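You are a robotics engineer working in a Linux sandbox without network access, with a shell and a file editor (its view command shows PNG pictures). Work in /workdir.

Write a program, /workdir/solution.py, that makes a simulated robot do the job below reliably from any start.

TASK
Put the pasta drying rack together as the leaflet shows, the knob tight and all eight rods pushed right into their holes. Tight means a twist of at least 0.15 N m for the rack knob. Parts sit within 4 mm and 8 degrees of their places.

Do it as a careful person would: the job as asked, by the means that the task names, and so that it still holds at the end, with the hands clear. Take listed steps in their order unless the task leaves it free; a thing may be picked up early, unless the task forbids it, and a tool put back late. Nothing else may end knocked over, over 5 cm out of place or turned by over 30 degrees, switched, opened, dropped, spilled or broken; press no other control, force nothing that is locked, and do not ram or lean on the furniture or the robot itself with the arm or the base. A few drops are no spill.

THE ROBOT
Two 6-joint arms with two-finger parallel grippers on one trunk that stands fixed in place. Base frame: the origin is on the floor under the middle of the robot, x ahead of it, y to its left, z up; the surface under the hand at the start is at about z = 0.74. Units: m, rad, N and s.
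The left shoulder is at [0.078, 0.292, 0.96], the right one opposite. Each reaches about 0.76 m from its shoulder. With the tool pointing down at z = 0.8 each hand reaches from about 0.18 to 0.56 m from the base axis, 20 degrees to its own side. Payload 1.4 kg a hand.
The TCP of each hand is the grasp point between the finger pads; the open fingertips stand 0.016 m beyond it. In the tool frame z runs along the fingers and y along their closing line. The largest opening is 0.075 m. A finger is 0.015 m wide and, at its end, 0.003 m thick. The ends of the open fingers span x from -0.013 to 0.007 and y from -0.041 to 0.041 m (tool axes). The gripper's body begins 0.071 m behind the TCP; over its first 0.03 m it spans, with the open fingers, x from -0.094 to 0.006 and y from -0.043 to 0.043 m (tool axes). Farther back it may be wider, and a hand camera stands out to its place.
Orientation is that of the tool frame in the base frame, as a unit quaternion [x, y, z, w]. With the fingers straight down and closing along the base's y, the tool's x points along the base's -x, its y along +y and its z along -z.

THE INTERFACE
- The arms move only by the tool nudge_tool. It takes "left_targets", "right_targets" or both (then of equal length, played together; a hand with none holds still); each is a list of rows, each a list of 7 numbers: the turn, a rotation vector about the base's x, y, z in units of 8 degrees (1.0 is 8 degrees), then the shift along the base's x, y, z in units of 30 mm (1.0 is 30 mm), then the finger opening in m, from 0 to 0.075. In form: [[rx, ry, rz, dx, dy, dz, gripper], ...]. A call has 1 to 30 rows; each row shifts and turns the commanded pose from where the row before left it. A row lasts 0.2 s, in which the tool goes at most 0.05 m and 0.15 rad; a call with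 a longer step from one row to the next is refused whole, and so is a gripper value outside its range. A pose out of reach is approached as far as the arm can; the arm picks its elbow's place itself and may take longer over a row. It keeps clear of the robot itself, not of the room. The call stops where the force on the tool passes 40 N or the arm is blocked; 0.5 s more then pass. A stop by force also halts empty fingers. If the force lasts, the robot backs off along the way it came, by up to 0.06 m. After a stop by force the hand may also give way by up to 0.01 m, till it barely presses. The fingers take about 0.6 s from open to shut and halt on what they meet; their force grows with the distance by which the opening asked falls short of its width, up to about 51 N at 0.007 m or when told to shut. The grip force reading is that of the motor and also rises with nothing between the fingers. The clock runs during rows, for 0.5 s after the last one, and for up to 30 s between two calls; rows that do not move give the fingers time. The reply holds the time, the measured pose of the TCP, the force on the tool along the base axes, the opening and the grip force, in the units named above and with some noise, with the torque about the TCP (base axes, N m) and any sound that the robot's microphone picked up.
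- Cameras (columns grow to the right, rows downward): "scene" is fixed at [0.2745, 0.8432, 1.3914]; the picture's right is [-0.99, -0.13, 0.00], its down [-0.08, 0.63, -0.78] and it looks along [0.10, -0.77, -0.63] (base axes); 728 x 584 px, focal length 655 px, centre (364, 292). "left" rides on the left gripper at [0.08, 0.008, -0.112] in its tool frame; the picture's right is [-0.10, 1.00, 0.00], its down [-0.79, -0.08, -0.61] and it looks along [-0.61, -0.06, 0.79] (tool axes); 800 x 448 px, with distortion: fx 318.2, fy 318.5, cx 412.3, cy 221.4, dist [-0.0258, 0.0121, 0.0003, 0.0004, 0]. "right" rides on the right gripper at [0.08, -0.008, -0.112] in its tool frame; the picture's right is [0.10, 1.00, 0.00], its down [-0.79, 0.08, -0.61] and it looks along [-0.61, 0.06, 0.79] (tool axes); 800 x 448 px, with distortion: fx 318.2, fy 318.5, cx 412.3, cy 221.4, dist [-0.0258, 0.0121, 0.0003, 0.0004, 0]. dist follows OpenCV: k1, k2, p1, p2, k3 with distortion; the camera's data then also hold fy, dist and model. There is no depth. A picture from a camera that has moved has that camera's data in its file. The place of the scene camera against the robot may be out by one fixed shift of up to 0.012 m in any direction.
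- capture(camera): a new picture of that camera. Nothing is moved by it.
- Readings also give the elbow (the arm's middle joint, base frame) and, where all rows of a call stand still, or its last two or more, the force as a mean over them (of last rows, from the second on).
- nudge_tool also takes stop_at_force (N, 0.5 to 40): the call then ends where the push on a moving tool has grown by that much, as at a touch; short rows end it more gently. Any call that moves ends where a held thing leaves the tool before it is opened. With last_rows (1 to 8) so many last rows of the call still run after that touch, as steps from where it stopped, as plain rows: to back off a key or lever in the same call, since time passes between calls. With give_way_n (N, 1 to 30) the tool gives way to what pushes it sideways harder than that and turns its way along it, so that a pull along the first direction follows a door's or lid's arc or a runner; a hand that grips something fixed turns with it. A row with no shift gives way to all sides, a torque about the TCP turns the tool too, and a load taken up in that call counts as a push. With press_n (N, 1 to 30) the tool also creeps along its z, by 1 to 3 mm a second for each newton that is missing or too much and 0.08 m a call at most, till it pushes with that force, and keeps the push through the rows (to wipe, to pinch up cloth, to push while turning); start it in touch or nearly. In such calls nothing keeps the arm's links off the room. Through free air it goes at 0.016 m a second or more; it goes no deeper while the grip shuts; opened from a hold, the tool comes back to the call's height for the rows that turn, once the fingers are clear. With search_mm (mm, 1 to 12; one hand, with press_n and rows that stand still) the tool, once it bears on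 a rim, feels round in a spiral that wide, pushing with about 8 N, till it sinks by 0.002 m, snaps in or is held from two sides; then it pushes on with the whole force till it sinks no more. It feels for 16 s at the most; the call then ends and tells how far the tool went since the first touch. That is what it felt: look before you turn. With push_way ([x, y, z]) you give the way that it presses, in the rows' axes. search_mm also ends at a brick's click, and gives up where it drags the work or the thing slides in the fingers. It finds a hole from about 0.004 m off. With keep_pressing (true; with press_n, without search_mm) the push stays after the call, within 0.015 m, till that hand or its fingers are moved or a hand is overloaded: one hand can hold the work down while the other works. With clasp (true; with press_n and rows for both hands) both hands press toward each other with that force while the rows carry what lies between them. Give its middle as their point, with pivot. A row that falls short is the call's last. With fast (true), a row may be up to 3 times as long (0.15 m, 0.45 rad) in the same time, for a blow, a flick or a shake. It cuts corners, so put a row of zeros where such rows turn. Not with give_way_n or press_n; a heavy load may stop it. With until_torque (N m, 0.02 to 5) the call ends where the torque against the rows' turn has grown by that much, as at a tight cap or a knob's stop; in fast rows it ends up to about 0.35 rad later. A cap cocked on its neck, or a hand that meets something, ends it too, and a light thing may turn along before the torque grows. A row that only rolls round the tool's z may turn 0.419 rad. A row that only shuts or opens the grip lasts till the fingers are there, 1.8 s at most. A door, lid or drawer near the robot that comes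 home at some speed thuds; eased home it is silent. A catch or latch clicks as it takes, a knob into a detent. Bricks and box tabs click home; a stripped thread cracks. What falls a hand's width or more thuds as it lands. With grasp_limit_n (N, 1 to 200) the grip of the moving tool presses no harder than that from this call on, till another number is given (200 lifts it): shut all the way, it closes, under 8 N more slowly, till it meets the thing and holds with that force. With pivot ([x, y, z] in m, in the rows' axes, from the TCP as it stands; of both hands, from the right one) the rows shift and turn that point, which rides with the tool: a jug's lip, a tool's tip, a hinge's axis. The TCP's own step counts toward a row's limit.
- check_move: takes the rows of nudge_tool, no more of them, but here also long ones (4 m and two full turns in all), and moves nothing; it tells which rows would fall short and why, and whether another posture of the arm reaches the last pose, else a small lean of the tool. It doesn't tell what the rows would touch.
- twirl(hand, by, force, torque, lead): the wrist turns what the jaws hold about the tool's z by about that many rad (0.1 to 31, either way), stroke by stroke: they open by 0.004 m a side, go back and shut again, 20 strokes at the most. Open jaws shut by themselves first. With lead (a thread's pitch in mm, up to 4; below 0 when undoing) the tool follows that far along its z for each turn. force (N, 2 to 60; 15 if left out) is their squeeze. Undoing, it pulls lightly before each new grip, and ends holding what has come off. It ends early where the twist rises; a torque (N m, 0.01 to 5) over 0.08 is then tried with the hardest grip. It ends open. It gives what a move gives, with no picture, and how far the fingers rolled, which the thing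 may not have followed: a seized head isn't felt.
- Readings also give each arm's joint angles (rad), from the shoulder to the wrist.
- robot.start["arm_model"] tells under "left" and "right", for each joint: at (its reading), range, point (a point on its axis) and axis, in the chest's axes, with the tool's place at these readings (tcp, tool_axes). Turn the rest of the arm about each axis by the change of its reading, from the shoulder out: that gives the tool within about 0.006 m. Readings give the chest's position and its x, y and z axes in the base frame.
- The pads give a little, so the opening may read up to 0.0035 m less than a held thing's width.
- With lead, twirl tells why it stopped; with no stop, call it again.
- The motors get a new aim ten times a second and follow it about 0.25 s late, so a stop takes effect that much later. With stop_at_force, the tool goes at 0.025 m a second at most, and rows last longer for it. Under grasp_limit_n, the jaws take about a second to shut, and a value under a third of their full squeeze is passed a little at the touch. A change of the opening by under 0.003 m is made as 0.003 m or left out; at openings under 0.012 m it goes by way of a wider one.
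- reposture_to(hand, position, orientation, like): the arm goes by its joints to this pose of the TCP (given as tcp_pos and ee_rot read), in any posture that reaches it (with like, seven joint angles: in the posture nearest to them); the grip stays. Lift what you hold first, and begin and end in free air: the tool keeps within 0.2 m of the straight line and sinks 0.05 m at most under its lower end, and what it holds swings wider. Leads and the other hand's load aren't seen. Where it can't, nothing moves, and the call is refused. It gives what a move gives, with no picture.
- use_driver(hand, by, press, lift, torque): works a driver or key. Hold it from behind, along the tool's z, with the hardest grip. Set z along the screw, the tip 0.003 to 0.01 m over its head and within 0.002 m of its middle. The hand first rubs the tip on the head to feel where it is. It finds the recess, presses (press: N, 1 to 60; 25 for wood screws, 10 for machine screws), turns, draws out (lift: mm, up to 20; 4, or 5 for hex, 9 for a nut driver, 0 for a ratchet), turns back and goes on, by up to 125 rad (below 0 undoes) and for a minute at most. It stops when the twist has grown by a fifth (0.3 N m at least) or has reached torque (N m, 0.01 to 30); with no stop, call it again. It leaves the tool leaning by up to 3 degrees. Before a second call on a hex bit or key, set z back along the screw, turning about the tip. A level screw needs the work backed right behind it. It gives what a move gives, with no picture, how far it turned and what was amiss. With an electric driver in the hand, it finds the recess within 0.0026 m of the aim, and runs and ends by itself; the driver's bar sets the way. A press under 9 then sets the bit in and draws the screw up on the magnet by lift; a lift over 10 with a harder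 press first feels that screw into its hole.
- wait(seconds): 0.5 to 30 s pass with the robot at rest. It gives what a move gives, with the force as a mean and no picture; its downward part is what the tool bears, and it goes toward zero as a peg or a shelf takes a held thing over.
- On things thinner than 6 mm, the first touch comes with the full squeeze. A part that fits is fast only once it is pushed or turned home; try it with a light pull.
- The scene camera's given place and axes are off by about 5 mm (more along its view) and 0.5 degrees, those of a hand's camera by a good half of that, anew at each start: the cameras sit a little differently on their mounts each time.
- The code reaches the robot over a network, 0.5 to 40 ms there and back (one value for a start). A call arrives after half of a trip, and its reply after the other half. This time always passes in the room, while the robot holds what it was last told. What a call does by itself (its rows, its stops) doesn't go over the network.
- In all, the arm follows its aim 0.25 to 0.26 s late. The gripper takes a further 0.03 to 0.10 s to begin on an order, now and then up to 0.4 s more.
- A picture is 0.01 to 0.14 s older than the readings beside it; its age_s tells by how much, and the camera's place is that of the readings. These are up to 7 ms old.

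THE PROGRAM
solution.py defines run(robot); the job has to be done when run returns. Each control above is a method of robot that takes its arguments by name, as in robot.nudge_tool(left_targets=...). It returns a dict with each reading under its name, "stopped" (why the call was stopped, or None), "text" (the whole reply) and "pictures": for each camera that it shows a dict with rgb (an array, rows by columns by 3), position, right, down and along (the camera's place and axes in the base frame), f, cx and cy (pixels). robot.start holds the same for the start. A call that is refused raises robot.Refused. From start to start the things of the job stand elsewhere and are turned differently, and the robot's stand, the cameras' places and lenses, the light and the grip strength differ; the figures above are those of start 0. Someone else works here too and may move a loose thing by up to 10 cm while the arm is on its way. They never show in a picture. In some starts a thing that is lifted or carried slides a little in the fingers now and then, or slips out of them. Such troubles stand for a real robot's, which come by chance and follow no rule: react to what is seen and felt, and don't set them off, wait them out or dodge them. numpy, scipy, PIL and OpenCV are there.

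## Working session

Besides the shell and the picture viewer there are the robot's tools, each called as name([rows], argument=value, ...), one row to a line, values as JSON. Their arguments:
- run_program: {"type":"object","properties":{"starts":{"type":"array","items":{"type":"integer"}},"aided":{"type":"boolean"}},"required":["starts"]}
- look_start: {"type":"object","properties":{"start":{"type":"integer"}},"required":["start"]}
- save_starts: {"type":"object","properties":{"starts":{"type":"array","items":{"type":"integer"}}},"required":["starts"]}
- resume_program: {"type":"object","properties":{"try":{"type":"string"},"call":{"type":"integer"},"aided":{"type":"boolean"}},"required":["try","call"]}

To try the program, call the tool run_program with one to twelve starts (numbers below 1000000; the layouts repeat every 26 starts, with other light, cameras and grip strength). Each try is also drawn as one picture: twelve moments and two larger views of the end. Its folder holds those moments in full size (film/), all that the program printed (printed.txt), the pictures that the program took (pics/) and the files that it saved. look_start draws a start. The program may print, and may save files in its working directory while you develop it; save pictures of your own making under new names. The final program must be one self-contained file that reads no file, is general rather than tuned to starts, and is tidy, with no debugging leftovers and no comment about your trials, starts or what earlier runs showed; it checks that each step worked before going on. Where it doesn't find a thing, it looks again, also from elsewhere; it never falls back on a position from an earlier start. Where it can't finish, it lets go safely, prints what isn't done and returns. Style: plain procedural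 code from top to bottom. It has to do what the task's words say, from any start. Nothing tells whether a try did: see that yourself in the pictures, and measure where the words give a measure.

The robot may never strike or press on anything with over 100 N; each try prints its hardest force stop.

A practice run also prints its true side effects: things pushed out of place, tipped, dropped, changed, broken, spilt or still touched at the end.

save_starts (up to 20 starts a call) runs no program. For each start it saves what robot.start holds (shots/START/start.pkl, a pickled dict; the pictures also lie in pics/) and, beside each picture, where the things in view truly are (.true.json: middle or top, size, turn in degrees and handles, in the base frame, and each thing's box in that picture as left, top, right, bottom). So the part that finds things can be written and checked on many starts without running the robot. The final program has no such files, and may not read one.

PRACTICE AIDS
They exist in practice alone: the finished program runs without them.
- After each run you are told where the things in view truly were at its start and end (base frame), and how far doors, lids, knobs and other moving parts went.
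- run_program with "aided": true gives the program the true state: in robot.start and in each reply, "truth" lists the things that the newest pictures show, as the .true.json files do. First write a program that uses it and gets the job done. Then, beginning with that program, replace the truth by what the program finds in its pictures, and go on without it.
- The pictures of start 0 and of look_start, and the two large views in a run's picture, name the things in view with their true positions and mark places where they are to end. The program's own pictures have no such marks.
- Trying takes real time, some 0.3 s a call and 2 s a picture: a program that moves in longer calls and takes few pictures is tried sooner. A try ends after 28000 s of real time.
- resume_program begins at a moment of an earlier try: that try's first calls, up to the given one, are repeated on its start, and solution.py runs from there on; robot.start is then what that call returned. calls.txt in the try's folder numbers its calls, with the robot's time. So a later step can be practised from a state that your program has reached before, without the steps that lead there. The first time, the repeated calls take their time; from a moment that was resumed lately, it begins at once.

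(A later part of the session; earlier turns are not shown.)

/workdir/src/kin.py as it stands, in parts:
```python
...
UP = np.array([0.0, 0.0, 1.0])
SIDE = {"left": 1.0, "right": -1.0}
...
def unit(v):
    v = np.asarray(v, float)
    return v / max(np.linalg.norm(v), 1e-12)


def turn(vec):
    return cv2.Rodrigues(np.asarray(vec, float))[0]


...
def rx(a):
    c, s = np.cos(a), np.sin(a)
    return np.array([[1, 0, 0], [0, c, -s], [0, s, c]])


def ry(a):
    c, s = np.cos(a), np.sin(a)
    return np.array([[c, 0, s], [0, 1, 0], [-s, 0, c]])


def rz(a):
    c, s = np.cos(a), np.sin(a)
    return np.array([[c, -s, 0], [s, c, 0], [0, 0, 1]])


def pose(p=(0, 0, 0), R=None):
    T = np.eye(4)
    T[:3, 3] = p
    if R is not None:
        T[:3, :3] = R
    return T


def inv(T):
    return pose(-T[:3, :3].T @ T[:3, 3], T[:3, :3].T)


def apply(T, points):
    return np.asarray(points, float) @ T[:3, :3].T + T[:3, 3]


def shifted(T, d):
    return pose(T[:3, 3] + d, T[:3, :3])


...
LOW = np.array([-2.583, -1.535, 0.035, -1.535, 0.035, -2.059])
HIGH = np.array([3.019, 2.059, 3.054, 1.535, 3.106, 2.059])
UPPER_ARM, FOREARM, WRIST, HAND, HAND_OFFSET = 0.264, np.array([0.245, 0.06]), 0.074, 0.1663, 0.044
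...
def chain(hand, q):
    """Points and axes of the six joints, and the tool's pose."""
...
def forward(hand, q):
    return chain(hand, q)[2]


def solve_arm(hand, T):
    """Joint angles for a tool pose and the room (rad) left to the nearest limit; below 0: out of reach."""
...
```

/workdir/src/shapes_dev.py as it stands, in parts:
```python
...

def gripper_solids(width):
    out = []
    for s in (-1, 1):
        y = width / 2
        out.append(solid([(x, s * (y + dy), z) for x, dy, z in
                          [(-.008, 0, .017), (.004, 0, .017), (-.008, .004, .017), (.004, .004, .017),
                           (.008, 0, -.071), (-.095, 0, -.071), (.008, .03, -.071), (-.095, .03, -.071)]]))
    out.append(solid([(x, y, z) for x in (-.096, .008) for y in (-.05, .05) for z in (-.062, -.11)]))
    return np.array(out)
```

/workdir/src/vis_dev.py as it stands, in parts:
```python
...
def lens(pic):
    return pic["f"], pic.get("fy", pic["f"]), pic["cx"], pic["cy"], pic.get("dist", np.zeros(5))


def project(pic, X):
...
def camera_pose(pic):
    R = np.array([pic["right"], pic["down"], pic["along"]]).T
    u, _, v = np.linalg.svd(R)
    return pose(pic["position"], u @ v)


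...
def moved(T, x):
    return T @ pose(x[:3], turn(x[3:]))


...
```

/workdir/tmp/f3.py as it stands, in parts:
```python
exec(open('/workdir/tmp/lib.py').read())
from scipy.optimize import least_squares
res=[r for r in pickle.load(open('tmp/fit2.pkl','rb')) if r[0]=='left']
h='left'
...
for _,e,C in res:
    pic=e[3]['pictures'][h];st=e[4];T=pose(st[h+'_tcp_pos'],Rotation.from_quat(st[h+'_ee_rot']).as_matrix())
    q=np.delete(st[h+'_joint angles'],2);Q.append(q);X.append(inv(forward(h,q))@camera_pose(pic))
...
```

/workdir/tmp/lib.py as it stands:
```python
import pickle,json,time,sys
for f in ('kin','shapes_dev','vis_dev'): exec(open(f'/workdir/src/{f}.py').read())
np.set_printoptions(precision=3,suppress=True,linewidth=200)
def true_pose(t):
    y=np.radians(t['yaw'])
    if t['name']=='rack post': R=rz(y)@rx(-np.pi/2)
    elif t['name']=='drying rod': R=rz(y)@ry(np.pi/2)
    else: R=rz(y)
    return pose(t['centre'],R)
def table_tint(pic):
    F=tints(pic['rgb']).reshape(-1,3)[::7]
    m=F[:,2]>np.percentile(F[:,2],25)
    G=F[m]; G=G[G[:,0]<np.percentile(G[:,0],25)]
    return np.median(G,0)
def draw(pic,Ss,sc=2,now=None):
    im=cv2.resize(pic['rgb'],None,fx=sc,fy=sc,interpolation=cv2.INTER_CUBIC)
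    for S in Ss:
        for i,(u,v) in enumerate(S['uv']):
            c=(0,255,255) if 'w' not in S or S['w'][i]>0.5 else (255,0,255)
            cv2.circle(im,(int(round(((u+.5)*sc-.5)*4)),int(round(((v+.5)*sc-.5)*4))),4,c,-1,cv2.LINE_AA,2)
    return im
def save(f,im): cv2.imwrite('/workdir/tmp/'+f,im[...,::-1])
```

```bash
cd /workdir; d=$(ls -d runs/* | tail -1); echo $d; cat $d/printed.txt | cut -c1-200 | sed 's/  */ /g; s/\. / /g'
```

```text
runs/005_start0
step cmd [-0 0 2.] got [ 1.3 -1.1 5.6] dq [-1 -8 -3 -0 -4 8.] [0.4, 0.3, 0.1] [0.24, 0.67, 1.34] 4.4
step cmd [-0 0 4.] got [ 1 -0.9 5.5] dq [-1 -5 2 -6 -4 8.] [-1.0, 0.8, 1.1] [0.24, 0.67, 1.34] 5.2
step cmd [-0 0 6.] got [-1 0.2 4.7] dq [-1 -3 8 -4 -4 6.] [-0.4, 0.7, 0.2] [0.24, 0.67, 1.34] 5.9
step cmd [-0 0 8.] got [-1.6 0.6 4.8] dq [-1 -0 11 -9 -4 6.] [-1.8, 0.3, -1.3] [0.24, 0.67, 1.34] 6.7
step cmd [-0 0 10.] got [-0.8 0.2 7.4] dq [-1 2 8 -8 -4 6.] [0.2, -0.3, -1.3] [0.24, 0.67, 1.34] 7.4
step cmd [-0 0 12.] got [-1.6 0.8 7.4] dq [-1 5 10 -7 -4 6.] [0.1, 0.9, -0.7] [0.24, 0.67, 1.34] 8.1
step cmd [-0 0 14.] got [-0.8 0.1 9.6] dq [-1 7 6 -6 -4 6.] [-0.6, 0.4, -1.1] [0.24, 0.67, 1.34] 8.9
step cmd [-0 0 12.] got [-0.8 0 9.6] dq [-1 5 1 2 -4 4.] [1.2, 0.2, 0.7] [0.24, 0.67, 1.34] 9.6
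step cmd [-0 0 10.] got [-0.6 0.2 9.9] dq [-1 2 -5 6 -4 4.] [0.8, -0.8, 1.1] [0.24, 0.67, 1.34] 10.3
step cmd [-0 0 8.] got [ 0.8 -0.1 9.9] dq [ -2 -0 -10 9 -4 4.] [0.9, -0.9, 0.8] [0.24, 0.67, 1.34] 11.1
step cmd [-0 0 6.] got [ 0.6 -0.4 8.8] dq [-1 -3 -8 10 -4 4.] [0.4, 0.4, 1.5] [0.24, 0.67, 1.34] 11.8
step cmd [-0 0 4.] got [ 0.7 -0.6 7.7] dq [ -1 -5 -10 11 -4 4.] [0.5, -0.1, 0.9] [0.24, 0.67, 1.34] 12.5
step cmd [-0 0 2.] got [ 1 -0.4 6.6] dq [-2 -8 -8 7 -2 4.] [1.4, -1.3, 1.0] [0.24, 0.67, 1.34] 13.3
step cmd [-0 0 -0.] got [ 0.7 -0.7 5.1] dq [-1 -9 -8 10 -2 4.] [0.3, 0.8, 0.4] [0.24, 0.67, 1.34] 14.0
step cmd [-0 0 -2.] got [ 0.9 -0.6 2.6] dq [-1 -7 -8 9 -2 4.] [0.5, 0.0, 1.1] [0.24, 0.67, 1.34] 14.8
step cmd [-0 0 -4.] got [ 0.8 -0.8 0.4] dq [-1 -7 -8 10 -2 4.] [-0.4, 0.8, 0.9] [0.24, 0.67, 1.34] 15.5
step cmd [-0 0 -6.] got [ 1.7 -1.6 -1.1] dq [ 1 -6 -10 7 -2 4.] [-0.6, 0.8, 2.3] [0.24, 0.67, 1.34] 16.2
step cmd [-0 2 -0.] got [-0.5 1.2 -2 ] dq [ 3 6 2 -2 1 6.] [1.1, -0.5, -0.9] [-1.14, 0.89, -1.62] 18.1
step cmd [-0 4 -0.] got [-0.6 1.8 -1.9] dq [ 6 9 -3 -1 3 8.] [0.8, -0.5, 0.0] [-1.14, 0.89, -1.62] 18.8
step cmd [-0 6 -0.] got [ 0.3 3.5 -2.1] dq [ 7 13 -7 -0 4 8.] [1.3, -0.7, 0.7] [-1.14, 0.89, -1.62] 19.6
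step cmd [-0 8 -0.] got [ 1.2 6.2 -1.9] dq [ 5 12 -7 0 6 6.] [2.2, -1.6, 0.1] [-1.14, 0.89, -1.62] 20.3
step cmd [-0 10 -0.] got [ 1.8 8.1 -2.1] dq [ 6 15 -11 1 9 7.] [1.4, -2.0, 0.0] [-1.14, 0.89, -1.62] 21.1
step cmd [-0 12 -0.] got [ 1.2 10.3 -2.2] dq [ 6 14 -8 1 9 7.] [1.9, -0.8, -1.6] [-1.14, 0.89, -1.62] 21.8
step cmd [-0 14 -0.] got [ 0.3 12.9 -2.3] dq [ 6 12 -6 2 9 6.] [1.7, -1.3, -2.2] [-1.14, 0.89, -1.62] 22.5
step cmd [-0 12 -0.] got [ 0.1 12.5 -2.4] dq [ 2 9 -3 1 7 3.] [1.4, 0.3, -0.8] [-1.14, 0.89, -1.62] 23.3
step cmd [-0 10 -0.] got [-0.2 11.8 -2.5] dq [-1 5 1 0 4 -2.] [1.0, 0.1, -0.5] [-1.14, 0.89, -1.62] 24.0
step cmd [-0 8 -0.] got [-0.9 10.5 -2.4] dq [-2 2 5 -1 3 -4.] [0.1, 0.6, 0.1] [-1.14, 0.89, -1.62] 24.7
step cmd [-0 6 -0.] got [-1.6 8.8 -2.3] dq [-5 -1 9 -0 1 -4.] [-1.8, 1.4, -1.3] [-1.14, 0.89, -1.62] 25.5
step cmd [-0 4 -0.] got [-1.7 5.9 -1 ] dq [-3 -5 9 -1 -2 -3.] [-3.0, 1.9, -1.7] [-1.14, 0.89, -1.62] 26.2
step cmd [-0 2 -0.] got [-1.6 3.3 0 ] dq [-1 -7 9 -2 -3 -2.] [-2.4, 2.3, -0.7] [-1.14, 0.89, -1.62] 26.9
step cmd [-0 0 -0.] got [-1.5 1.3 0.6] dq [-2 -9 10 -3 -4 -3.] [-2.2, 2.0, -1.0] [-1.14, 0.89, -1.62] 27.7
step cmd [-0 -2 -0.] got [-1.7 -0.5 0.8] dq [ -3 -10 10 -2 -3 -3.] [-1.0, 1.6, 0.1] [-1.14, 0.89, -1.62] 28.4
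step cmd [-0 -4 -0.] got [-2 -2.5 -0.1] dq [-3 -9 11 -3 -2 -1.] [-1.6, 1.1, -1.7] [-1.14, 0.89, -1.62] 29.2
step cmd [-0 -6 -0.] got [-1.7 -4.3 0.5] dq [ -3 -10 12 -4 -3 -3.] [-3.4, 2.3, -0.1] [-1.14, 0.89, -1.62] 29.9
wait cmd [-0 0 -0.] got [-0.1 -1.6 0.3] dq [ 5 0 -1 -1 3 4.] [-0.4, -0.4, -0.5] [0.05, -0.51, 0.22] 34.6
plain cmd [-0 0 -0.] got [-2.9 -0.6 -4.9] dq [ 3 8 8 -3 -6 -5.] [-1.5, 0.1, -0.9] [-0.19, 0.34, 1.19] 36.8
dither cmd [-0 0 -0.] got [-0.2 0.2 -0.5] dq [-1 0 4 -4 0 -1.] [1.1, -1.5, -0.2] [-0.19, 0.34, 1.19] 39.0
plain cmd [-0 0 -0.] got [1.1 1.9 4.4] dq [ -4 -11 -3 6 5 4.] [1.0, -0.7, 1.8] [0.63, -0.33, -1.27] 41.2
dither cmd [-0 0 -0.] got [-1.4 0.9 -1.7] dq [1 0 4 1 1 1.] [1.1, -0.1, 0.0] [0.63, -0.33, -1.27] 43.4
plain cmd [-0 0 -0.] got [-4.8 1.1 -6.7] dq [ 8 8 10 3 10 4.] [-1.7, 0.7, -1.6] [-0.19, 0.42, 0.92] 45.7
dither cmd [-0 0 -0.] got [-0.5 0.3 -1.7] dq [-1 3 3 -3 -2 1.] [-0.3, 0.1, -2.3] [-0.19, 0.42, 0.92] 47.8
plain cmd [-0 0 -0.] got [ 0.7 -0.8 -2 ] dq [ 3 10 -6 3 1 -6.] [3.3, -1.9, 0.9] [-2.34, 1.93, -0.96] 49.7
dither cmd [-0 0 -0.] got [-1.1 0.9 -2.3] dq [-1 2 4 1 0 1.] [-0.7, 0.7, -1.2] [-2.34, 1.93, -0.96] 51.8
plain cmd [-0 0 -0.] got [-1 3 -6.6] dq [-8 10 11 -8 -4 1.] [0.7, 0.6, -2.7] [-0.28, -0.18, 0.88] 54.1
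dither cmd [-0 0 -0.] got [-1.2 1.2 -1.5] dq [-1 0 6 -1 -2 -1.] [-0.6, -0.9, 0.0] [-0.28, -0.18, 0.88] 56.8
plain cmd [-0 0 -0.] got [-0.5 -2.1 3.4] dq [ 3 -5 -6 6 -6 1.] [0.8, -1.3, 1.4] [-0.03, 0.12, -1.59] 59.1
dither cmd [-0 0 -0.] got [-0.2 0.4 -1.8] dq [-1 3 3 -3 -2 -3.] [-0.2, -0.1, -1.0] [-0.03, 0.12, -1.59] 61.9
plain cmd [-0 0 -0.] got [ 3.3 -0.6 5.1] dq [ -4 -11 -3 -8 -6 -8.] [1.4, -0.8, 1.5] [1.52, -1.43, -0.96] 64.1
dither cmd [-0 0 -0.] got [-0.3 1 -1.9] dq [-2 3 1 1 -2 -1.] [2.7, -1.8, -0.5] [1.52, -1.43, -0.96] 67.1
plain cmd [-0 0 -0.] got [1.8 2 3.6] dq [-4 -9 -1 3 7 4.] [0.6, -0.6, 1.4] [-0.73, -0.1, -1.67] 69.3
dither cmd [-0 0 -0.] got [-1.5 1.9 -1 ] dq [-2 -2 6 4 -4 -1.] [-2.5, 0.8, -0.6] [-0.73, -0.1, -1.67] 72.1
above cmd [0 0 0.] got [2 1 1.6] dq [-2 -5 -5 4 3 -1.] [-0.2, -0.5, 0.4] [-0.16, -0.42, 1.12] 76.0
press cmd [ 0 0 -5.] got [ 1.7 1.2 -3.8] dq [-2 -1 -4 4 3 -1.] [0.0, -1.0, 1.0] [-0.7, -0.55, 1.46] 77.1
press cmd [ 0 0 -10.] got [ 2.2 1.2 -8.6] dq [-2 -3 -6 3 3 -1.] [0.1, -0.1, 0.1] [0.44, -0.4, 1.54] 78.3
press cmd [ 0 0 -15.] got [ 1.8 1.1 -13.7] dq [-2 -4 -4 3 3 -1.] [0.2, 0.2, 1.5] [-0.6, -0.31, 1.12] 79.4
press cmd [ 0 0 -20.] got [ 1.9 1.1 -14.1] dq [ -2 -20 -7 23 3 -1.] [-2.1, -0.4, 7.6] [-1.55, -0.36, 7.7] 80.5
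press cmd [ 0 0 -25.] got [ 1.9 1.2 -14 ] dq [ -2 -38 -9 43 5 -1.] [-1.9, -0.4, 12.3] [-2.32, -0.15, 13.42] 81.7
press cmd [ 0 0 -30.] got [ 1.9 1.3 -14 ] dq [ -2 -53 -14 67 5 -1.] [-2.7, -0.2, 17.9] [-2.89, -0.31, 19.13] 82.8
press cmd [ 0 0 -35.] got [ 2 1.4 -13.9] dq [ -2 -67 -23 95 5 -1.] [-3.1, -0.7, 24.0] [-2.96, -1.12, 25.31] 83.9
side cmd [ 5 0 -35.] got [ 2.4 1.4 -13.6] dq [ -1 -62 -25 112 5 -0.] [-2.4, -1.1, 22.6] [-2.42, -1.09, 23.08] 85.1
 [ 0.044 0.463 2.267 0.436 1.576 -0.255] [-0.04, -0.1, -0.01]
side cmd [ 10 0 -35.] got [ 2.9 1.3 -13.4] dq [ -0 -61 -23 125 5 -1.] [-3.1, 0.0, 23.4] [-2.64, -0.47, 22.44] 86.2
 [ 0.044 0.476 2.246 0.461 1.576 -0.257] [-0.02, -0.09, 0.03]
side cmd [ 15 0 -35.] got [ 3.5 1.4 -13 ] dq [ 0 -58 -17 135 5 -1.] [-2.4, 0.5, 21.9] [-3.01, -0.41, 22.74] 87.3
 [ 0.044 0.49 2.229 0.482 1.576 -0.257] [0.0, -0.09, 0.0]
side cmd [ 20 0 -35.] got [ 4 1.4 -12.8] dq [ 1 -56 -15 146 5 -0.] [-3.3, 0.5, 21.3] [-3.39, -0.23, 21.86] 88.5
 [ 0.044 0.504 2.208 0.504 1.576 -0.257] [-0.02, -0.11, -0.02]
side cmd [ 20 5 -35.] got [ 3.9 2 -13 ] dq [ 11 -55 -16 146 -4 12.] [-3.3, -3.1, 21.6] [-2.26, -2.32, 22.99] 89.6
 [ 0.037 0.504 2.208 0.504 1.567 -0.262] [0.04, -0.1, 0.01]
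side cmd [ 20 10 -35.] got [ 3.5 2.8 -12.9] dq [ 13 -55 -17 148 -21 19.] [-3.1, -2.4, 22.4] [-2.32, -3.06, 22.73] 90.8
 [ 0.023 0.504 2.208 0.506 1.55 -0.271] [0.01, -0.11, -0.01]
side cmd [ 20 15 -35.] got [ 3.4 3.2 -12.9] dq [ 14 -55 -19 150 -44 26.] [-3.4, -4.5, 21.5] [-2.98, -4.31, 22.7] 91.9
 [ 0.007 0.504 2.206 0.508 1.527 -0.281] [0.01, -0.09, 0.01]
side cmd [ 20 20 -35.] got [ 3.4 3.5 -13.1] dq [ 16 -55 -16 150 -65 32.] [-2.6, -5.1, 22.9] [-1.58, -4.66, 22.88] 93.0
 [-0.007 0.504 2.208 0.508 1.506 -0.291] [-0.03, -0.1, 0.02]
up cmd [ 0 0 30.] got [ 1.4 -0.2 26.7] dq [ -8 15 -4 -9 -14 -8.] [1.8, 1.3, -1.2] [2.08, 0.24, -0.72] 94.6
STOP stopped in row 12 (left hand): the force on the tool changed by as much as was asked; the commanded pose now lies on the row's line, as far along as the tool got
touch cmd [ 1.7 0.2 -14.1] got [ 1.7 0.2 -14.1] dq [-1 1 -1 2 -0 -0.] [1.3, 0.7, -0.6] [2.08, 0.24, -0.72] 97.5
0.0, 1.785, 1.251, 1.578, -0.353]
right_elbow: [0.106, -0.3171, 1.2221]
left joints allow a turn about the tool's z of: [1.92, -2.443]
chest position: [-0.0001, -0.0, 0.9601]
chest axes: [[1.0, 0.0, 0.0], [0.0, 1.0, 0.0], [0.0, 0.0, 1.0]]
stopped in row 12 (left hand): the force on the tool changed by as much as was asked; the commanded pose now lies on the row's line, as far along as the tool got
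hold cmd [ 1.7 0.2 -14.1] got [ 1.7 0.3 -14.1] dq [-1 1 -1 -0 -0 -0.] [2.7, -0.5, 0.8] [1.54, 0.43, 0.51] 98.6
up cmd [ 1.7 0.2 15.9] got [-4 0.6 12.4] dq [ 1 7 13 -5 4 4.] [-0.6, -0.4, -1.2] [-0.43, 0.36, -1.94] 100.0
```

```bash
cd /workdir
cat > tmp/g1.py <<'EOF'
exec(open('/workdir/tmp/lib.py').read())
res=pickle.load(open('tmp/fit2.pkl','rb'))
def ray(pic,C,uv):
    fx,fy,cx,cy,d=lens(pic);x=cv2.undistortPoints(np.array(uv,float).reshape(-1,1,2),np.array([[fx,0,cx],[0,fy,cy],[0,0,1]]),np.array(d)).reshape(-1,2)
    return np.column_stack([x,np.ones(len(x))])@C[:3,:3].T
def plane_view(pic,C,O,a,b,ra,rb,s):
    A,B=np.meshgrid(np.arange(*ra,s),np.arange(*rb,s));X=O+A[...,None]*a+B[...,None]*b
    return cv2.remap(pic['rgb'],project(pic,apply(inv(C),X)).astype(np.float32),None,cv2.INTER_CUBIC)
def grid(im,ra,rb,s,g):
    im=(255*(im/255.)**.6).astype(np.uint8)
    for a in np.arange(np.ceil(ra[0]/g)*g,ra[1],g): 
        u=int((a-ra[0])/s);im[:,u:u+1]=im[:,u:u+1]//2+np.array([100,100,0],np.uint8);cv2.putText(im,'%d'%round(a*1000),(u,10),0,.35,(255,255,0))
    for a in np.arange(np.ceil(rb[0]/g)*g,rb[1],g): 
        u=int((a-rb[0])/s);im[u:u+1]=im[u:u+1]//2+np.array([100,100,0],np.uint8);cv2.putText(im,'%d'%round(a*1000),(0,u),0,.35,(255,255,0))
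    return im
h,e,C=res[14];pic=e[3]['pictures'][h]
M=moved(inv(pic['tool'])@camera_pose(pic),np.array([-1.5,.7,2.3,-3.5,5.4,5.7])*1e-3)
ims=[]
for s in(-1,1):
    ra,rb=(-.11,.02),(-.085,.03);ims.append(grid(plane_view(pic,M,np.array([0,s*.0375,0]),np.eye(3)[0],np.eye(3)[2],ra,rb,.00025),ra,rb,.00025,.01)[:460,:520])
h,e,C=res[7];pic=e[3]['pictures'][h];K=np.array([.573,-.055,.756]);d=unit((K-C[:3,3])*[1,1,0])
ra,rb=(-.026,.026),(-.023,.023);ims.append(grid(plane_view(pic,C,K,np.cross(d,UP),-UP,ra,rb,.0001),ra,rb,.0001,.005)[:460,:520]);print('knob el',C[:3,3]-K)
save('a.png',np.hstack(ims))
p=pickle.load(open('shots/0/start.pkl','rb'))['pictures']['scene'];C=camera_pose(p)
for z in(.85,.893):
    r=ray(p,C,[(493,104),(617,109),(519,464),(615,385),(556,133)]);print(z,(C[:3,3]+r*((z-C[2,3])/r[:,2])[:,None])[:,:2].tolist().__repr__()[:0],(C[:3,3]+r*((z-C[2,3])/r[:,2])[:,None])[:,:2].round(3).tolist())
r=ray(p,C,[(135,315),(248,177),(27,294),(469,134),(469,580)]);P=C[:3,3]+r*((.74-C[2,3])/r[:,2])[:,None];print(P)
r=ray(p,C,[(153,37)])[0];a=unit(P[0]-P[1]);t=(P[1]-C[:3,3])@a/(r@a);print('top',C[:3,3]+r*t)
EOF
python3 tmp/g1.py
```

```text
knob el [-0.087  0.238  0.065]
0.85  [[0.175, -0.443], [-0.069, -0.45], [0.172, 0.432], [0.06, 0.312], [0.062, -0.325]]
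0.893  [[0.182, -0.341], [-0.042, -0.347], [0.18, 0.465], [0.077, 0.354], [0.079, -0.232]]
[[ 0.71   0.148  0.74 ]
 [ 0.651 -0.282  0.74 ]
 [ 0.898  0.122  0.74 ]
 [ 0.212 -0.533  0.74 ]
 [ 0.21   0.499  0.74 ]]
top [ 0.801 -0.303  1.002]
```

View /workdir/tmp/a.png

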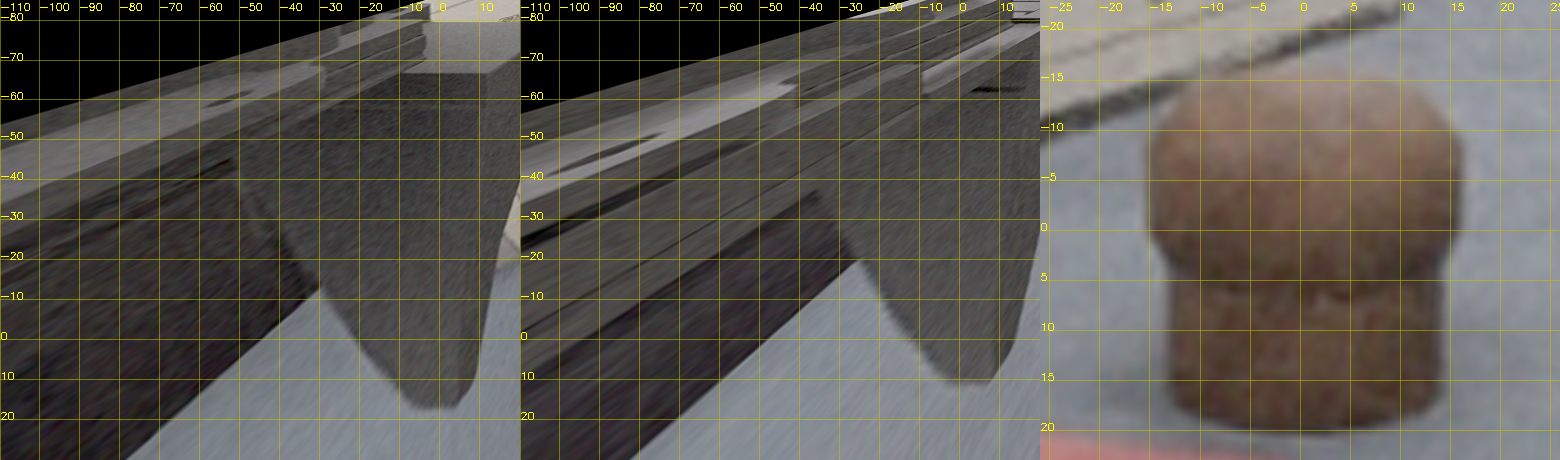

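```bash
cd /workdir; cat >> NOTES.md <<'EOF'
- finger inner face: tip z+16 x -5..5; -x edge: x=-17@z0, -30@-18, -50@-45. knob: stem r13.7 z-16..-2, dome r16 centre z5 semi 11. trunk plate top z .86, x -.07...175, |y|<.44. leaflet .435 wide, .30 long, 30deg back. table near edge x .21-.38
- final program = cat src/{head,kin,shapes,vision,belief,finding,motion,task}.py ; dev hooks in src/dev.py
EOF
cat > src/shapes.py <<'EOF'


# ---------------------------------------------------------------- shapes of the parts

TABLE = 0.74
HUB_HALF, ROD_HALF = 0.0293, 0.07
POST_SHOULDER, POST_COLLAR, POST_NECK, POST_HEAD, POST_END = -0.1073, 0.0417, 0.0985, 0.1227, 0.135


def solid(corners):
    """The half-spaces of a convex body, repeated to a fixed count."""
    planes = ConvexHull(np.array(corners, float)).equations
    return np.resize(planes[np.unique(planes.round(5) + 0.0, axis=0, return_index=True)[1]], (10, 4))


def ring(half, z, angle=0.0, count=4):
    a = angle + (np.arange(count) + 0.5) * 2 * np.pi / count
    r = half / np.cos(np.pi / count)
    return np.column_stack([r * np.cos(a), r * np.sin(a), np.full(count, z)])


def new_shape(colour, boxes):
    return {"colour": colour, "boxes": np.array(boxes, float), "edges": [], "solids": [], "lathe": []}


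def add_edge(shape, a, b, normal_1, normal_2):
    a, b = np.array(a, float), np.array(b, float)
    count = max(1, int(np.linalg.norm(b - a) / 0.0035))
    for i in range(count):
        shape["edges"].append(np.concatenate([a + (b - a) * (i + 1) / (count + 1), unit(b - a), unit(normal_1), unit(normal_2)]))


def add_rim(shape, corners, face, bevel=0.0, hole=False):
    """The edges round a flat face, or round a hole in it."""
    for a, b in zip(corners, np.roll(corners, -1, 0)):
        add_edge(shape, a, b, face, face if hole else unit((a + b) / 2 - corners.mean(0)) + bevel * face)


def add_block(shape, half, bottom, top, angle=0.0, ends=(True, True)):
    low, high = ring(half, bottom, angle), ring(half, top, angle)
    shape["solids"].append(solid(np.vstack([low, high])))
    for i in range(4):
        R = rz(angle + i * np.pi / 2)
        add_edge(shape, low[i], high[i], R[:, 0], R[:, 1])
    if ends[0]:
        add_rim(shape, low, -UP)
    if ends[1]:
        add_rim(shape, high, UP)


def add_lathe(shape, profile):
    """A turned surface, from (radius, height) pairs that run upwards."""
    for (r0, z0), (r1, z1) in zip(profile, profile[1:]):
        count = max(1, int(np.hypot(r1 - r0, z1 - z0) / 0.003))
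        for f in (np.arange(count) + 0.5) / count:
            shape["lathe"].append([r0 + f * (r1 - r0), z0 + f * (z1 - z0), *unit([z1 - z0, r0 - r1])])


def finished(shape):
    shape["edges"] = np.reshape(shape["edges"], (-1, 12))
    shape["lathe"] = np.reshape(shape["lathe"], (-1, 4))
    shape["solids"] = np.array(shape["solids"])
    balls = []
    for box in shape["boxes"]:
        radius = box[3:].min()
        spans = [np.linspace(radius - h, h - radius, int(np.ceil(h / radius * 1.2 - 0.3))) for h in box[3:]]
        balls += [[box[0] + x, box[1] + y, box[2] + z, radius] for x in spans[0] for y in spans[1] for z in spans[2]]
    shape["balls"] = np.array(balls)
    return shape


def hub_shape(colour, bore):
    shape = new_shape(colour, [[0, 0, 0, HUB_HALF, HUB_HALF, 0.012]])
    add_block(shape, HUB_HALF, -0.012, 0.012)
    add_rim(shape, ring(bore, 0.012), UP, hole=True)
    for k in range(4):
        R = rz(k * np.pi / 2) @ ry(np.pi / 2)
        add_rim(shape, ring(0.0062, HUB_HALF, count=12) @ R.T, R[:, 2], hole=True)
    return finished(shape)


def spacer_shape():
    shape = new_shape("white", [[0, 0, 0, 0.014, 0.014, 0.017]])
    add_block(shape, 0.014, -0.017, 0.017)
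    add_rim(shape, ring(0.0086, 0.017), UP, hole=True)
    return finished(shape)


def knob_shape():
    shape = new_shape("brown", [[0, 0, 0, 0.016, 0.016, 0.016]])
    add_lathe(shape, [(0.0138, -0.016), (0.0138, -0.002)])
    add_lathe(shape, [(0.016 * np.cos(a), 0.005 + 0.011 * np.sin(a)) for a in np.linspace(-0.3, 1.5, 12)])
    add_rim(shape, ring(0.0138, -0.016, count=24), -UP)
    shape["solids"].append(solid(np.vstack([ring(0.0125, -0.016, count=8), ring(0.0125, 0.009, count=8)])))
    return finished(shape)


def bar_shape(notch_up):
    shape = new_shape("wood", [[0, 0, 0, 0.12, 0.02, 0.014]])
    w, h, n, c = 0.02, 0.014, 0.0203, 0.002
    arm = [(0.07, h), (0.12, -0.002), (0.12, -h)]
    half = [(n, 0), (n, h - c), (n + c, h)] + arm if notch_up else arm + [(n + c, -h), (n, c - h), (n, 0)]
    profile = np.array(half + [(-x, z) for x, z in half[::-1]])
    ahead = np.roll(profile, -1, 0)
    normals = [unit([a[1] - b[1], 0, b[0] - a[0]]) for a, b in zip(profile, ahead)]
    for i, (a, b) in enumerate(zip(profile, ahead)):
        for s in (-1, 1):
            add_edge(shape, (a[0], s * w, a[1]), (b[0], s * w, b[1]), normals[i], (0, s, 0))
        if abs(a[0]) != 0.07:
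            add_edge(shape, (a[0], -w, a[1]), (a[0], w, a[1]), normals[i], normals[i - 1])
    far = -h if notch_up else h
    for s in (-1, 1):
        shape["solids"].append(solid([(s * x, y, z) for x, z in half + [(n, far)] for y in (-w, w)]))
    shape["solids"].append(solid([(x, y, z) for x in (-n - c, n + c) for y in (-w, w) for z in (0, far)]))
    add_rim(shape, ring(0.0083, 0 if notch_up else h), UP, hole=True)
    return finished(shape)


def post_shape():
    shape = new_shape("wood", [[0, 0, -0.0328, 0.013, 0.013, 0.0745], [0, 0, 0, 0.008, 0.008, POST_END]])
    add_block(shape, 0.008, 0.002 - POST_END, POST_SHOULDER, ends=(True, False))
    add_rim(shape, ring(0.006, -POST_END), -UP, bevel=1.0)
    add_block(shape, 0.013, POST_SHOULDER, POST_COLLAR)
    add_block(shape, 0.008, POST_COLLAR, POST_NECK, ends=(False, True))
    add_block(shape, 0.0055, POST_NECK, POST_HEAD, np.pi / 4, ends=(False, True))
    return finished(shape)


def rod_shape():
    """A rod along its own z."""
    shape = new_shape("wood", [[0, 0, 0, 0.005, 0.005, ROD_HALF]])
    r, c = 0.005, 0.0016
    add_lathe(shape, [(r, c - ROD_HALF), (r, ROD_HALF - c)])
    for s in (-1, 1):
        add_rim(shape, ring(r - c, s * ROD_HALF, count=10), s * UP, bevel=1.0)
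        corners = ring(r, s * (ROD_HALF - c), count=10)
        for a, b in zip(corners, np.roll(corners, 1, 0)):
            out = unit((a + b) * [1, 1, 0])
            add_edge(shape, a, b, out, out + s * UP)
    shape["solids"].append(solid(np.vstack([ring(0.0043, c - ROD_HALF, count=8), ring(0.0043, ROD_HALF - c, count=8)])))
    return finished(shape)


def gripper_solids(width):
    """What the fingers and the gripper's body can hide, in the tool frame."""
    finger = [(-0.007, 0, 0.016), (0.006, 0, 0.016), (-0.007, 0.003, 0.016), (0.006, 0.003, 0.016),
              (0.007, 0, -0.068), (-0.074, 0, -0.068), (0.007, 0.03, -0.068), (-0.074, 0.03, -0.068)]
    bodies = [solid([(x, s * (width / 2 + y), z) for x, y, z in finger]) for s in (-1, 1)]
    return np.array(bodies + [solid([(x, y, z) for x in (-0.096, 0.007) for y in (-0.046, 0.046) for z in (-0.062, -0.105)])])


LOWER, UPPER, POST, RED, SPACER, GREEN, KNOB = ("lower foot bar", "upper foot bar", "rack post", "red hub",
                                                "white spacer", "green hub", "rack knob")
RODS = ["drying rod %d" % (i + 1) for i in range(8)]
SHAPES = {LOWER: bar_shape(True), UPPER: bar_shape(False), POST: post_shape(), RED: hub_shape("red", 0.0083),
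          SPACER: spacer_shape(), GREEN: hub_shape("green", 0.0059), KNOB: knob_shape(), **dict.fromkeys(RODS, rod_shape())}
EOF
cat > src/vision.py <<'EOF'


# ---------------------------------------------------------------- pictures

def project(pic, X):
    """Pixels of points given in the camera's frame."""
    k1, k2, p1, p2, k3 = pic.get("dist", np.zeros(5))
    z = np.maximum(X[..., 2], 0.01)
    x, y = X[..., 0] / z, X[..., 1] / z
    r2 = np.minimum(x * x + y * y, 4.0)
    k = 1 + r2 * (k1 + r2 * (k2 + r2 * k3))
    return np.stack([pic["cx"] + pic["f"] * (x * k + 2 * p1 * x * y + p2 * (r2 + 2 * x * x)),
                     pic["cy"] + pic.get("fy", pic["f"]) * (y * k + p1 * (r2 + 2 * y * y) + 2 * p2 * x * y)], -1)


def stated_pose(pic):
    u, _, v = np.linalg.svd(np.array([pic["right"], pic["down"], pic["along"]]).T)
    return pose(pic["position"], u @ v)


def in_frame(pic, P, uv, border=5):
    h, w = pic["rgb"].shape[:2]
    return (P[..., 2] > 0.03) & (uv[..., 0] > border) & (uv[..., 0] < w - 1 - border) & (uv[..., 1] > border) & (uv[..., 1] < h - 1 - border)


def lookup(image, uv):
    return cv2.remap(image, uv.astype(np.float32), None, cv2.INTER_LINEAR, borderMode=cv2.BORDER_REPLICATE)


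def ramp(x, zero, one):
    return np.clip((x - zero) / (one - zero), 0, 1)


def tints(rgb):
    """Per pixel: red against blue, green against both, and lightness, all as logarithms."""
    L = np.log(cv2.GaussianBlur(rgb.astype(np.float32), (0, 0), 0.8) + 4)
    return np.dstack([L[..., 0] - L[..., 2], L[..., 1] - (L[..., 0] + L[..., 2]) / 2, L.mean(2)])


def colour_maps(tint):
    """How much each pixel looks like each material, from its tint relative to the table's."""
    u, v, light = tint[..., 0], tint[..., 1], tint[..., 2]
    warm = ramp(u, 0.25, 0.45) * ramp(v, -0.22, -0.12) * ramp(v, 0.3, 0.2)
    maps = {"red": ramp(v, -0.15, -0.3) * ramp(u, 0.4, 0.6),
            "green": ramp(v, 0.18, 0.35) * ramp(u, 0.5, 0.3),
            "wood": warm * ramp(v, -0.01, 0.035) * ramp(light, -1.1, -0.6),
            "brown": warm * ramp(v, 0.06, 0.02) * ramp(light, 0.2, -0.2),
            "white": ramp(u, 0.04, 0.12) * ramp(u, 0.48, 0.38) * ramp(np.abs(v), 0.12, 0.06) * ramp(light, -0.5, -0.2),
            "table": ramp(np.abs(u), 0.14, 0.07) * ramp(np.abs(v), 0.1, 0.05) * ramp(np.abs(light), 0.9, 0.6)}
    return {name: m.astype(np.float32) for name, m in maps.items()}


def outline(shape, eye):
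    """The edge samples that face an eye in the shape's frame: point, tangent, way out, and whether on the silhouette."""
    E = shape["edges"]
    sight = eye - E[:, :3]
    sight /= np.linalg.norm(sight, axis=1, keepdims=True)
    facing = np.column_stack([(sight * E[:, 6:9]).sum(1), (sight * E[:, 9:12]).sum(1)])
    keep = facing.max(1) > 0.12
    X, tangent, out, rim = E[keep, :3], E[keep, 3:6], (E[:, 6:9] + E[:, 9:12])[keep], facing[keep].min(1) < 0.06
    r, z, nr, nz = shape["lathe"].T
    c = (r + nz / nr * (z - eye[2])) / (np.hypot(eye[0], eye[1]) + 1e-9)
    ok = np.abs(c) < 0.95
    for s in (-1, 1) if ok.any() else ():
        a = np.arctan2(eye[1], eye[0]) + s * np.arccos(c[ok])
        P = np.column_stack([r[ok] * np.cos(a), r[ok] * np.sin(a), z[ok]])
        normal = np.column_stack([nr[ok] * np.cos(a), nr[ok] * np.sin(a), nz[ok]])
        along = np.cross(normal, eye - P)
        X, out, rim = np.vstack([X, P]), np.vstack([out, normal]), np.concatenate([rim, np.ones(len(P), bool)])
        tangent = np.vstack([tangent, along / np.linalg.norm(along, axis=1, keepdims=True)])
    return X, tangent, out, rim


def behind_solids(P, solids, grow):
    """Which points are hidden by convex bodies, all in the camera's frame."""
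    slope = solids[:, :, :3] @ P.T
    t = (grow - solids[:, :, 3:]) / np.where(np.abs(slope) < 1e-9, 1e-9, slope)
    enter = np.where(slope <= -1e-9, t, 0).max(1)
    leave = np.where(slope > -1e-9, t, 1).min(1)
    return (np.maximum(enter, 0) < np.minimum(leave, 1)).any(0)


def behind_balls(P, balls):
    reach = np.linalg.norm(P, axis=1) + 1e-9
    along = balls[:, :3] @ P.T / reach
    aside = (balls[:, :3] ** 2).sum(1)[:, None] - along ** 2
    return ((aside < balls[:, 3:] ** 2) & (along > 0.01) & (along < reach)).any(0)


def edge_samples(pic, shape, T, solids, balls):
    """The visible edge samples of a shape whose pose in the camera's frame is T."""
    X, tangent, out, rim = outline(shape, inv(T)[:3, 3])
    P = apply(T, X)
    uv = project(pic, P)
    along = project(pic, P + 1e-3 * tangent @ T[:3, :3].T) - uv
    size = np.linalg.norm(along, axis=1) + 1e-9
    keep = in_frame(pic, P, uv) & (size * P[:, 2] > 2e-4 * pic["f"])
    keep[keep] = ~behind_solids(P[keep], shape["solids"] @ inv(T), -2e-4)
    keep[keep] = ~(behind_solids(P[keep], solids, 0.001) | behind_balls(P[keep], balls))
    normal = np.column_stack([along[:, 1], -along[:, 0]]) / size[:, None]
    outward = ((project(pic, P + 1e-3 * out @ T[:3, :3].T) - uv) * normal).sum(1)
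    normal[outward < 0] *= -1
    return {"X": X[keep], "uv": uv[keep], "normal": normal[keep], "rim": rim[keep], "weight": np.minimum(1, 0.7 * size[keep])}


def find_edges(pic, colour, S, reach):
    """Adds to each sample the four likeliest edges along its normal: their offsets and merits."""
    count = len(S["uv"])
    k = np.arange(-reach - 4, reach + 4.1, 0.5)
    along = np.column_stack([-S["normal"][:, 1], S["normal"][:, 0]])
    at = S["uv"][:, None, None] + k[:, None] * S["normal"][:, None, None] + np.arange(-2, 3)[:, None, None] * along[:, None, None]
    at = at.reshape(count * 5, len(k), 2).astype(np.float32)
    profile = cv2.remap(pic["smooth"], at, None, cv2.INTER_CUBIC, borderMode=cv2.BORDER_REPLICATE).reshape(count, 5, -1, 3).mean(1)
    likeness = lookup(pic["maps"][colour], at).reshape(count, 5, -1).mean(1)
    slope = np.pad(np.linalg.norm(profile[:, 2:] - profile[:, :-2], axis=2), ((0, 0), (1, 1)))
    mid, before, after = slope[:, 8:-8], slope[:, 7:-9], slope[:, 9:-7]
    inside, outside = np.maximum(likeness[:, 3:-13], likeness[:, 5:-11]), likeness[:, 14:-2]
    as_rim = (0.05 + 0.95 * inside) * (1 - 0.5 * outside)
    as_crease = 0.05 + 0.55 * np.minimum(1, 2 * np.minimum(inside, outside) + 0.5 * np.maximum(inside, outside))
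    merit = ((mid > before) & (mid >= after)) * mid ** 2 / (mid ** 2 + 25) * np.where(S["rim"][:, None], as_rim, as_crease)
    offset = k[8:-8] + 0.25 * (after - before) / np.maximum(2 * mid - before - after, 1e-6) + 0.15 * S["rim"][:, None]
    best = np.argsort(-merit, 1)[:, :4]
    S["offset"], S["merit"] = np.take_along_axis(offset, best, 1), np.take_along_axis(merit, best, 1)


def edge_rows(pic, S, T):
    """How far each sample lies along its normal under the pose T, and how that changes with a twist of the shape."""
    P = apply(T, S["X"])
    uv = project(pic, P)
    g = np.column_stack([((project(pic, P + 1e-5 * T[:3, i]) - uv) * S["normal"]).sum(1) for i in range(3)]) / 1e-5
    return ((uv - S["uv"]) * S["normal"]).sum(1), np.hstack([g, np.cross(S["X"], g)])


def match_edges(S, now, spread):
    """For each sample, the way to its edge and the trust in that."""
    gap = S["offset"] - now[:, None]
    w = S["merit"] * np.exp(-0.5 * (gap / np.reshape(spread, (-1, 1))) ** 2)
    total = w.sum(1)
    return (w * gap).sum(1) / np.maximum(total, 1e-9), np.minimum(total, 1) * total / (total + 0.05)
EOF
cat > src/belief.py <<'EOF'


# ---------------------------------------------------------------- what is known: one Kalman filter for arms, cameras and parts

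STIFFNESS = np.array([80.0, 80.0, 80.0, 10.0, 10.0, 10.0])
OFFSET, FLEX, PLAY, BACKLASH, SLACK, STAND, MOUNT, LENGTH = (slice(0, 6), slice(6, 12), slice(12, 18), slice(18, 24),
                                                             slice(24, 30), slice(30, 36), slice(36, 42), slice(42, 44))
SLACK_SIZE = np.array([1.2, 0.8, 0.8, 1.5, 1.5, 1.5]) * 1e-3
ARM_DOUBT = np.concatenate([[0.02, 0.025, 0.025, 0.06, 0.05, 0.04], [0.002, 0.002, 0.003, 0.008, 0.008, 0.005],
                            [0, 0, 0, 0.003, 0.002, 0.001], [0.002, 0, 0, 0.001, 0.001, 0.001], SLACK_SIZE,
                            [0.006] * 3 + [0.015] * 3, [0.002] * 3 + [0.006] * 3, [0.001] * 2])
NAMES = ["scene"] + list(SHAPES)
SLOT = {hand: slice(44 * i, 44 * i + 44) for i, hand in enumerate(SIDE)}
SLOT.update({name: slice(88 + 6 * i, 94 + 6 * i) for i, name in enumerate(NAMES)})
SIZE = 88 + 6 * len(NAMES)

ARMS = {}
THINGS = {}
WORLD = {}


def moved(T, twist):
    return T @ pose(twist[:3], turn(twist[3:]))


def skew(v):
    return np.array([[0, -v[2], v[1]], [v[2], 0, -v[0]], [-v[1], v[0], 0]])


def adjoint(T):
    A = np.zeros((6, 6))
    A[:3, :3] = A[3:, 3:] = T[:3, :3]
    A[:3, 3:] = skew(T[:3, 3]) @ T[:3, :3]
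    return A


def weight_torque(hand, q):
    points, axes, T = chain(hand, q)
    centres = np.array([points[1], points[1:3].mean(0), points[2:4].mean(0), 0.3 * points[3] + 0.7 * points[4],
                        points[4] + 0.03 * T[:3, 2], points[4] + 0.09 * T[:3, 2]])
    weights = 9.81 * np.array([0, 1.24, 0.85, 0.46, 0.35, 0.55])
    lever = np.array([weights[j:] @ (centres[j:] - points[j]) for j in range(6)])
    return lever[:, 0] * axes[:, 1] - lever[:, 1] * axes[:, 0]


def error_terms(hand, q):
    """The matrix that turns an arm's error figures into the difference between true and read joint angles."""
    arm = ARMS[hand]
    torque = weight_torque(hand, q) + arm["load"]
    sag = torque - [0, 9, 4.2, 0, 0, 0]
    return np.hstack([np.diag(d) for d in (np.ones(6), sag, np.tanh(torque / 0.06), arm["way"], np.ones(6))])


def true_joints(hand, q):
    return q + error_terms(hand, q) @ ARMS[hand]["errors"][:30]


def stand_pose(hand):
    return moved(np.eye(4), ARMS[hand]["errors"][STAND])


def tool_state(hand, q=None):
    """The true pose of the tool, and its twist in the base frame for each figure of the filter."""
    q = ARMS[hand]["q"] if q is None else q
    errors, terms = ARMS[hand]["errors"], error_terms(hand, q)
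    points, axes, T = chain(hand, q + terms @ errors[:30])
    links = np.array([unit(points[2] - points[1]), unit(points[3] - points[2])]).T
    J = np.zeros((6, SIZE))
    part = J[:, SLOT[hand]]
    part[:, :30] = adjoint(stand_pose(hand)) @ np.vstack([np.cross(points, axes).T, axes.T]) @ terms
    part[:, STAND] = np.eye(6)
    part[:3, LENGTH] = links
    return stand_pose(hand) @ shifted(T, links @ errors[LENGTH]), J


def tool_pose(hand, q=None):
    return tool_state(hand, q)[0]


def joints_for(hand, T):
    """The joint readings at which the tool truly has the pose T, and the room left to the limits."""
    aim = inv(stand_pose(hand)) @ T
    ideal, room = solve_arm(hand, aim)
    points = chain(hand, ideal)[0]
    stretch = np.array([unit(points[2] - points[1]), unit(points[3] - points[2])]).T @ ARMS[hand]["errors"][LENGTH]
    ideal, room = solve_arm(hand, shifted(aim, -stretch))
    q = 2 * ideal - true_joints(hand, ideal)
    q = q + ideal - true_joints(hand, q)
    straight = 3 * (1 - np.cos(max(0.0, min(q[2], ideal[2]) - np.arctan2(FOREARM[1], FOREARM[0]))))
    return q, min((q - LOW).min(), (HIGH - q).min(), straight if room > -0.3 else room)


def state(name):
    """The pose of a hand or a thing, and its twist in the base frame for each figure of the filter."""
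    if name in SIDE:
        return tool_state(name)
    thing = THINGS[name]
    T, J = state(thing["parent"]) if thing["parent"] else (np.eye(4), np.zeros((6, SIZE)))
    T = T @ thing["T"]
    J[:, SLOT[name]] += adjoint(T)
    return T, J


def where(name):
    if name in SIDE:
        return tool_pose(name)
    parent = THINGS[name]["parent"]
    return where(parent) @ THINGS[name]["T"] if parent else THINGS[name]["T"].copy()


def mount_pose(hand):
    return moved(ARMS[hand]["mount"], ARMS[hand]["errors"][MOUNT])


def camera_state(pic):
    if pic["camera"] == "scene":
        return state("scene")
    hand = pic["camera"]
    T, J = tool_state(hand)
    T = T @ mount_pose(hand)
    J[:, SLOT[hand]][:, MOUNT] += adjoint(T)
    return T, J


def carrier(name):
    """The hand that carries a thing, or None."""
    while name and name not in SIDE:
        name = THINGS[name]["parent"]
    return name


def loosen(name, doubt, axes=None):
    """Adds doubt about a thing's pose: three shifts and three turns, along the given axes or the base's."""
    R = where(name)[:3, :3].T @ (np.eye(3) if axes is None else axes)
    A = adjoint(pose(R=R))
    WORLD["P"][SLOT[name], SLOT[name]] += A @ np.diag(np.square(doubt)) @ A.T


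def put(name, T, doubt, parent=None, axes=None):
    """Starts afresh on a thing, at the pose T in its parent's frame."""
    THINGS[name] = {"T": T.copy(), "parent": parent}
    WORLD["P"][SLOT[name], :] = WORLD["P"][:, SLOT[name]] = 0
    loosen(name, doubt, axes)


def hand_over(name, parent):
    """From now on the thing moves with another parent; what is known about it is kept."""
    T, J = state(name)
    base, K = state(parent) if parent else (np.eye(4), 0)
    A, P = adjoint(inv(T)) @ (J - K), WORLD["P"]
    rows = A @ P
    P[SLOT[name], :], P[:, SLOT[name]] = rows, rows.T
    P[SLOT[name], SLOT[name]] = rows @ A.T
    THINGS[name] = {"T": inv(base) @ T, "parent": parent}


def snapshot():
    return {hand: ARMS[hand]["errors"] for hand in SIDE}, {name: thing["T"] for name, thing in THINGS.items()}


def restore(saved, change=np.zeros(SIZE)):
    for hand, errors in saved[0].items():
        ARMS[hand]["errors"] = errors + change[SLOT[hand]]
    for name, T in saved[1].items():
        THINGS[name]["T"] = moved(T, change[SLOT[name]])


def note_joints(hand, q):
    """Takes in new joint readings; the part of the arm's error that follows no rule fades as the joints move."""
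    arm, P = ARMS[hand], WORLD["P"]
    step = q - arm["q"]
    arm["way"] = np.clip(arm["way"] + step / 0.003, -1, 1)
    arm["q"] = q
    keep = np.exp(-np.abs(step).sum() / 1.2)
    index = np.arange(SIZE)[SLOT[hand]][SLACK]
    arm["errors"] = arm["errors"].copy()
    arm["errors"][SLACK] *= keep
    P[index, :] *= keep
    P[:, index] *= keep
    P[index, index] += (1 - keep ** 2) * SLACK_SIZE ** 2


def develop(pic, camera):
    """Adds the smoothed picture and its colour maps; colours are judged against the table's, as this camera sees it."""
    pic = dict(pic, camera=camera)
    tint = tints(pic["rgb"])
    C = camera_state(pic)[0]
    grid = np.array([(x, y, TABLE) for x in np.arange(0.38, 0.64, 0.01) for y in np.arange(-0.5, 0.5, 0.01)])
    P = apply(inv(C), grid)
    uv = project(pic, P)
    seen = in_frame(pic, P, uv)
    solids, balls = screens(pic, C, [])
    seen[seen] = ~(behind_solids(P[seen], solids, 0.004) | behind_balls(P[seen], balls))
    if seen.sum() > 150:
        values = lookup(tint, uv[seen][None])[0]
        values = values[values[:, 0] < np.percentile(values[:, 0], 30) + 0.05]
        WORLD["table tint"].setdefault(camera, []).append(np.median(values, 0))
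    known = WORLD["table tint"].get(camera, [np.array([-0.2, 0.0, 4.5])])
    pic["smooth"] = cv2.GaussianBlur(pic["rgb"].astype(np.float32), (0, 0), 0.6)
    pic["maps"] = colour_maps(tint - np.median(known, 0))
    return pic


def screens(pic, C, names):
    """The convex bodies and balls, in the camera's frame, that can hide things: the robot and the named parts."""
    solids, balls = [TRUNK_SOLID[None] @ C], []
    for hand in SIDE:
        solids.append(gripper_solids(round(ARMS[hand]["width"], 3)) @ inv(tool_pose(hand)) @ C)
        if hand != pic["camera"]:
            centres, radii = arm_balls(hand, ARMS[hand]["q"][None], 0.0)
            balls.append(np.column_stack([apply(inv(C), centres[0]), radii])[FINGER_BALLS:])
    solids += [SHAPES[name]["solids"] @ inv(where(name)) @ C for name in names]
    return np.vstack(solids), np.vstack(balls)


def view_of(pic, names):
    """The visible edge samples of the named things, as they are believed to lie."""
    C = camera_state(pic)[0]
    solids, balls = screens(pic, C, [])
    poses = {name: inv(C) @ where(name) for name in THINGS if name in SHAPES}
    bodies = {name: SHAPES[name]["solids"] @ inv(T) for name, T in poses.items()}
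    found = {}
    for name in names:
        sight = unit(poses[name][:3, 3])
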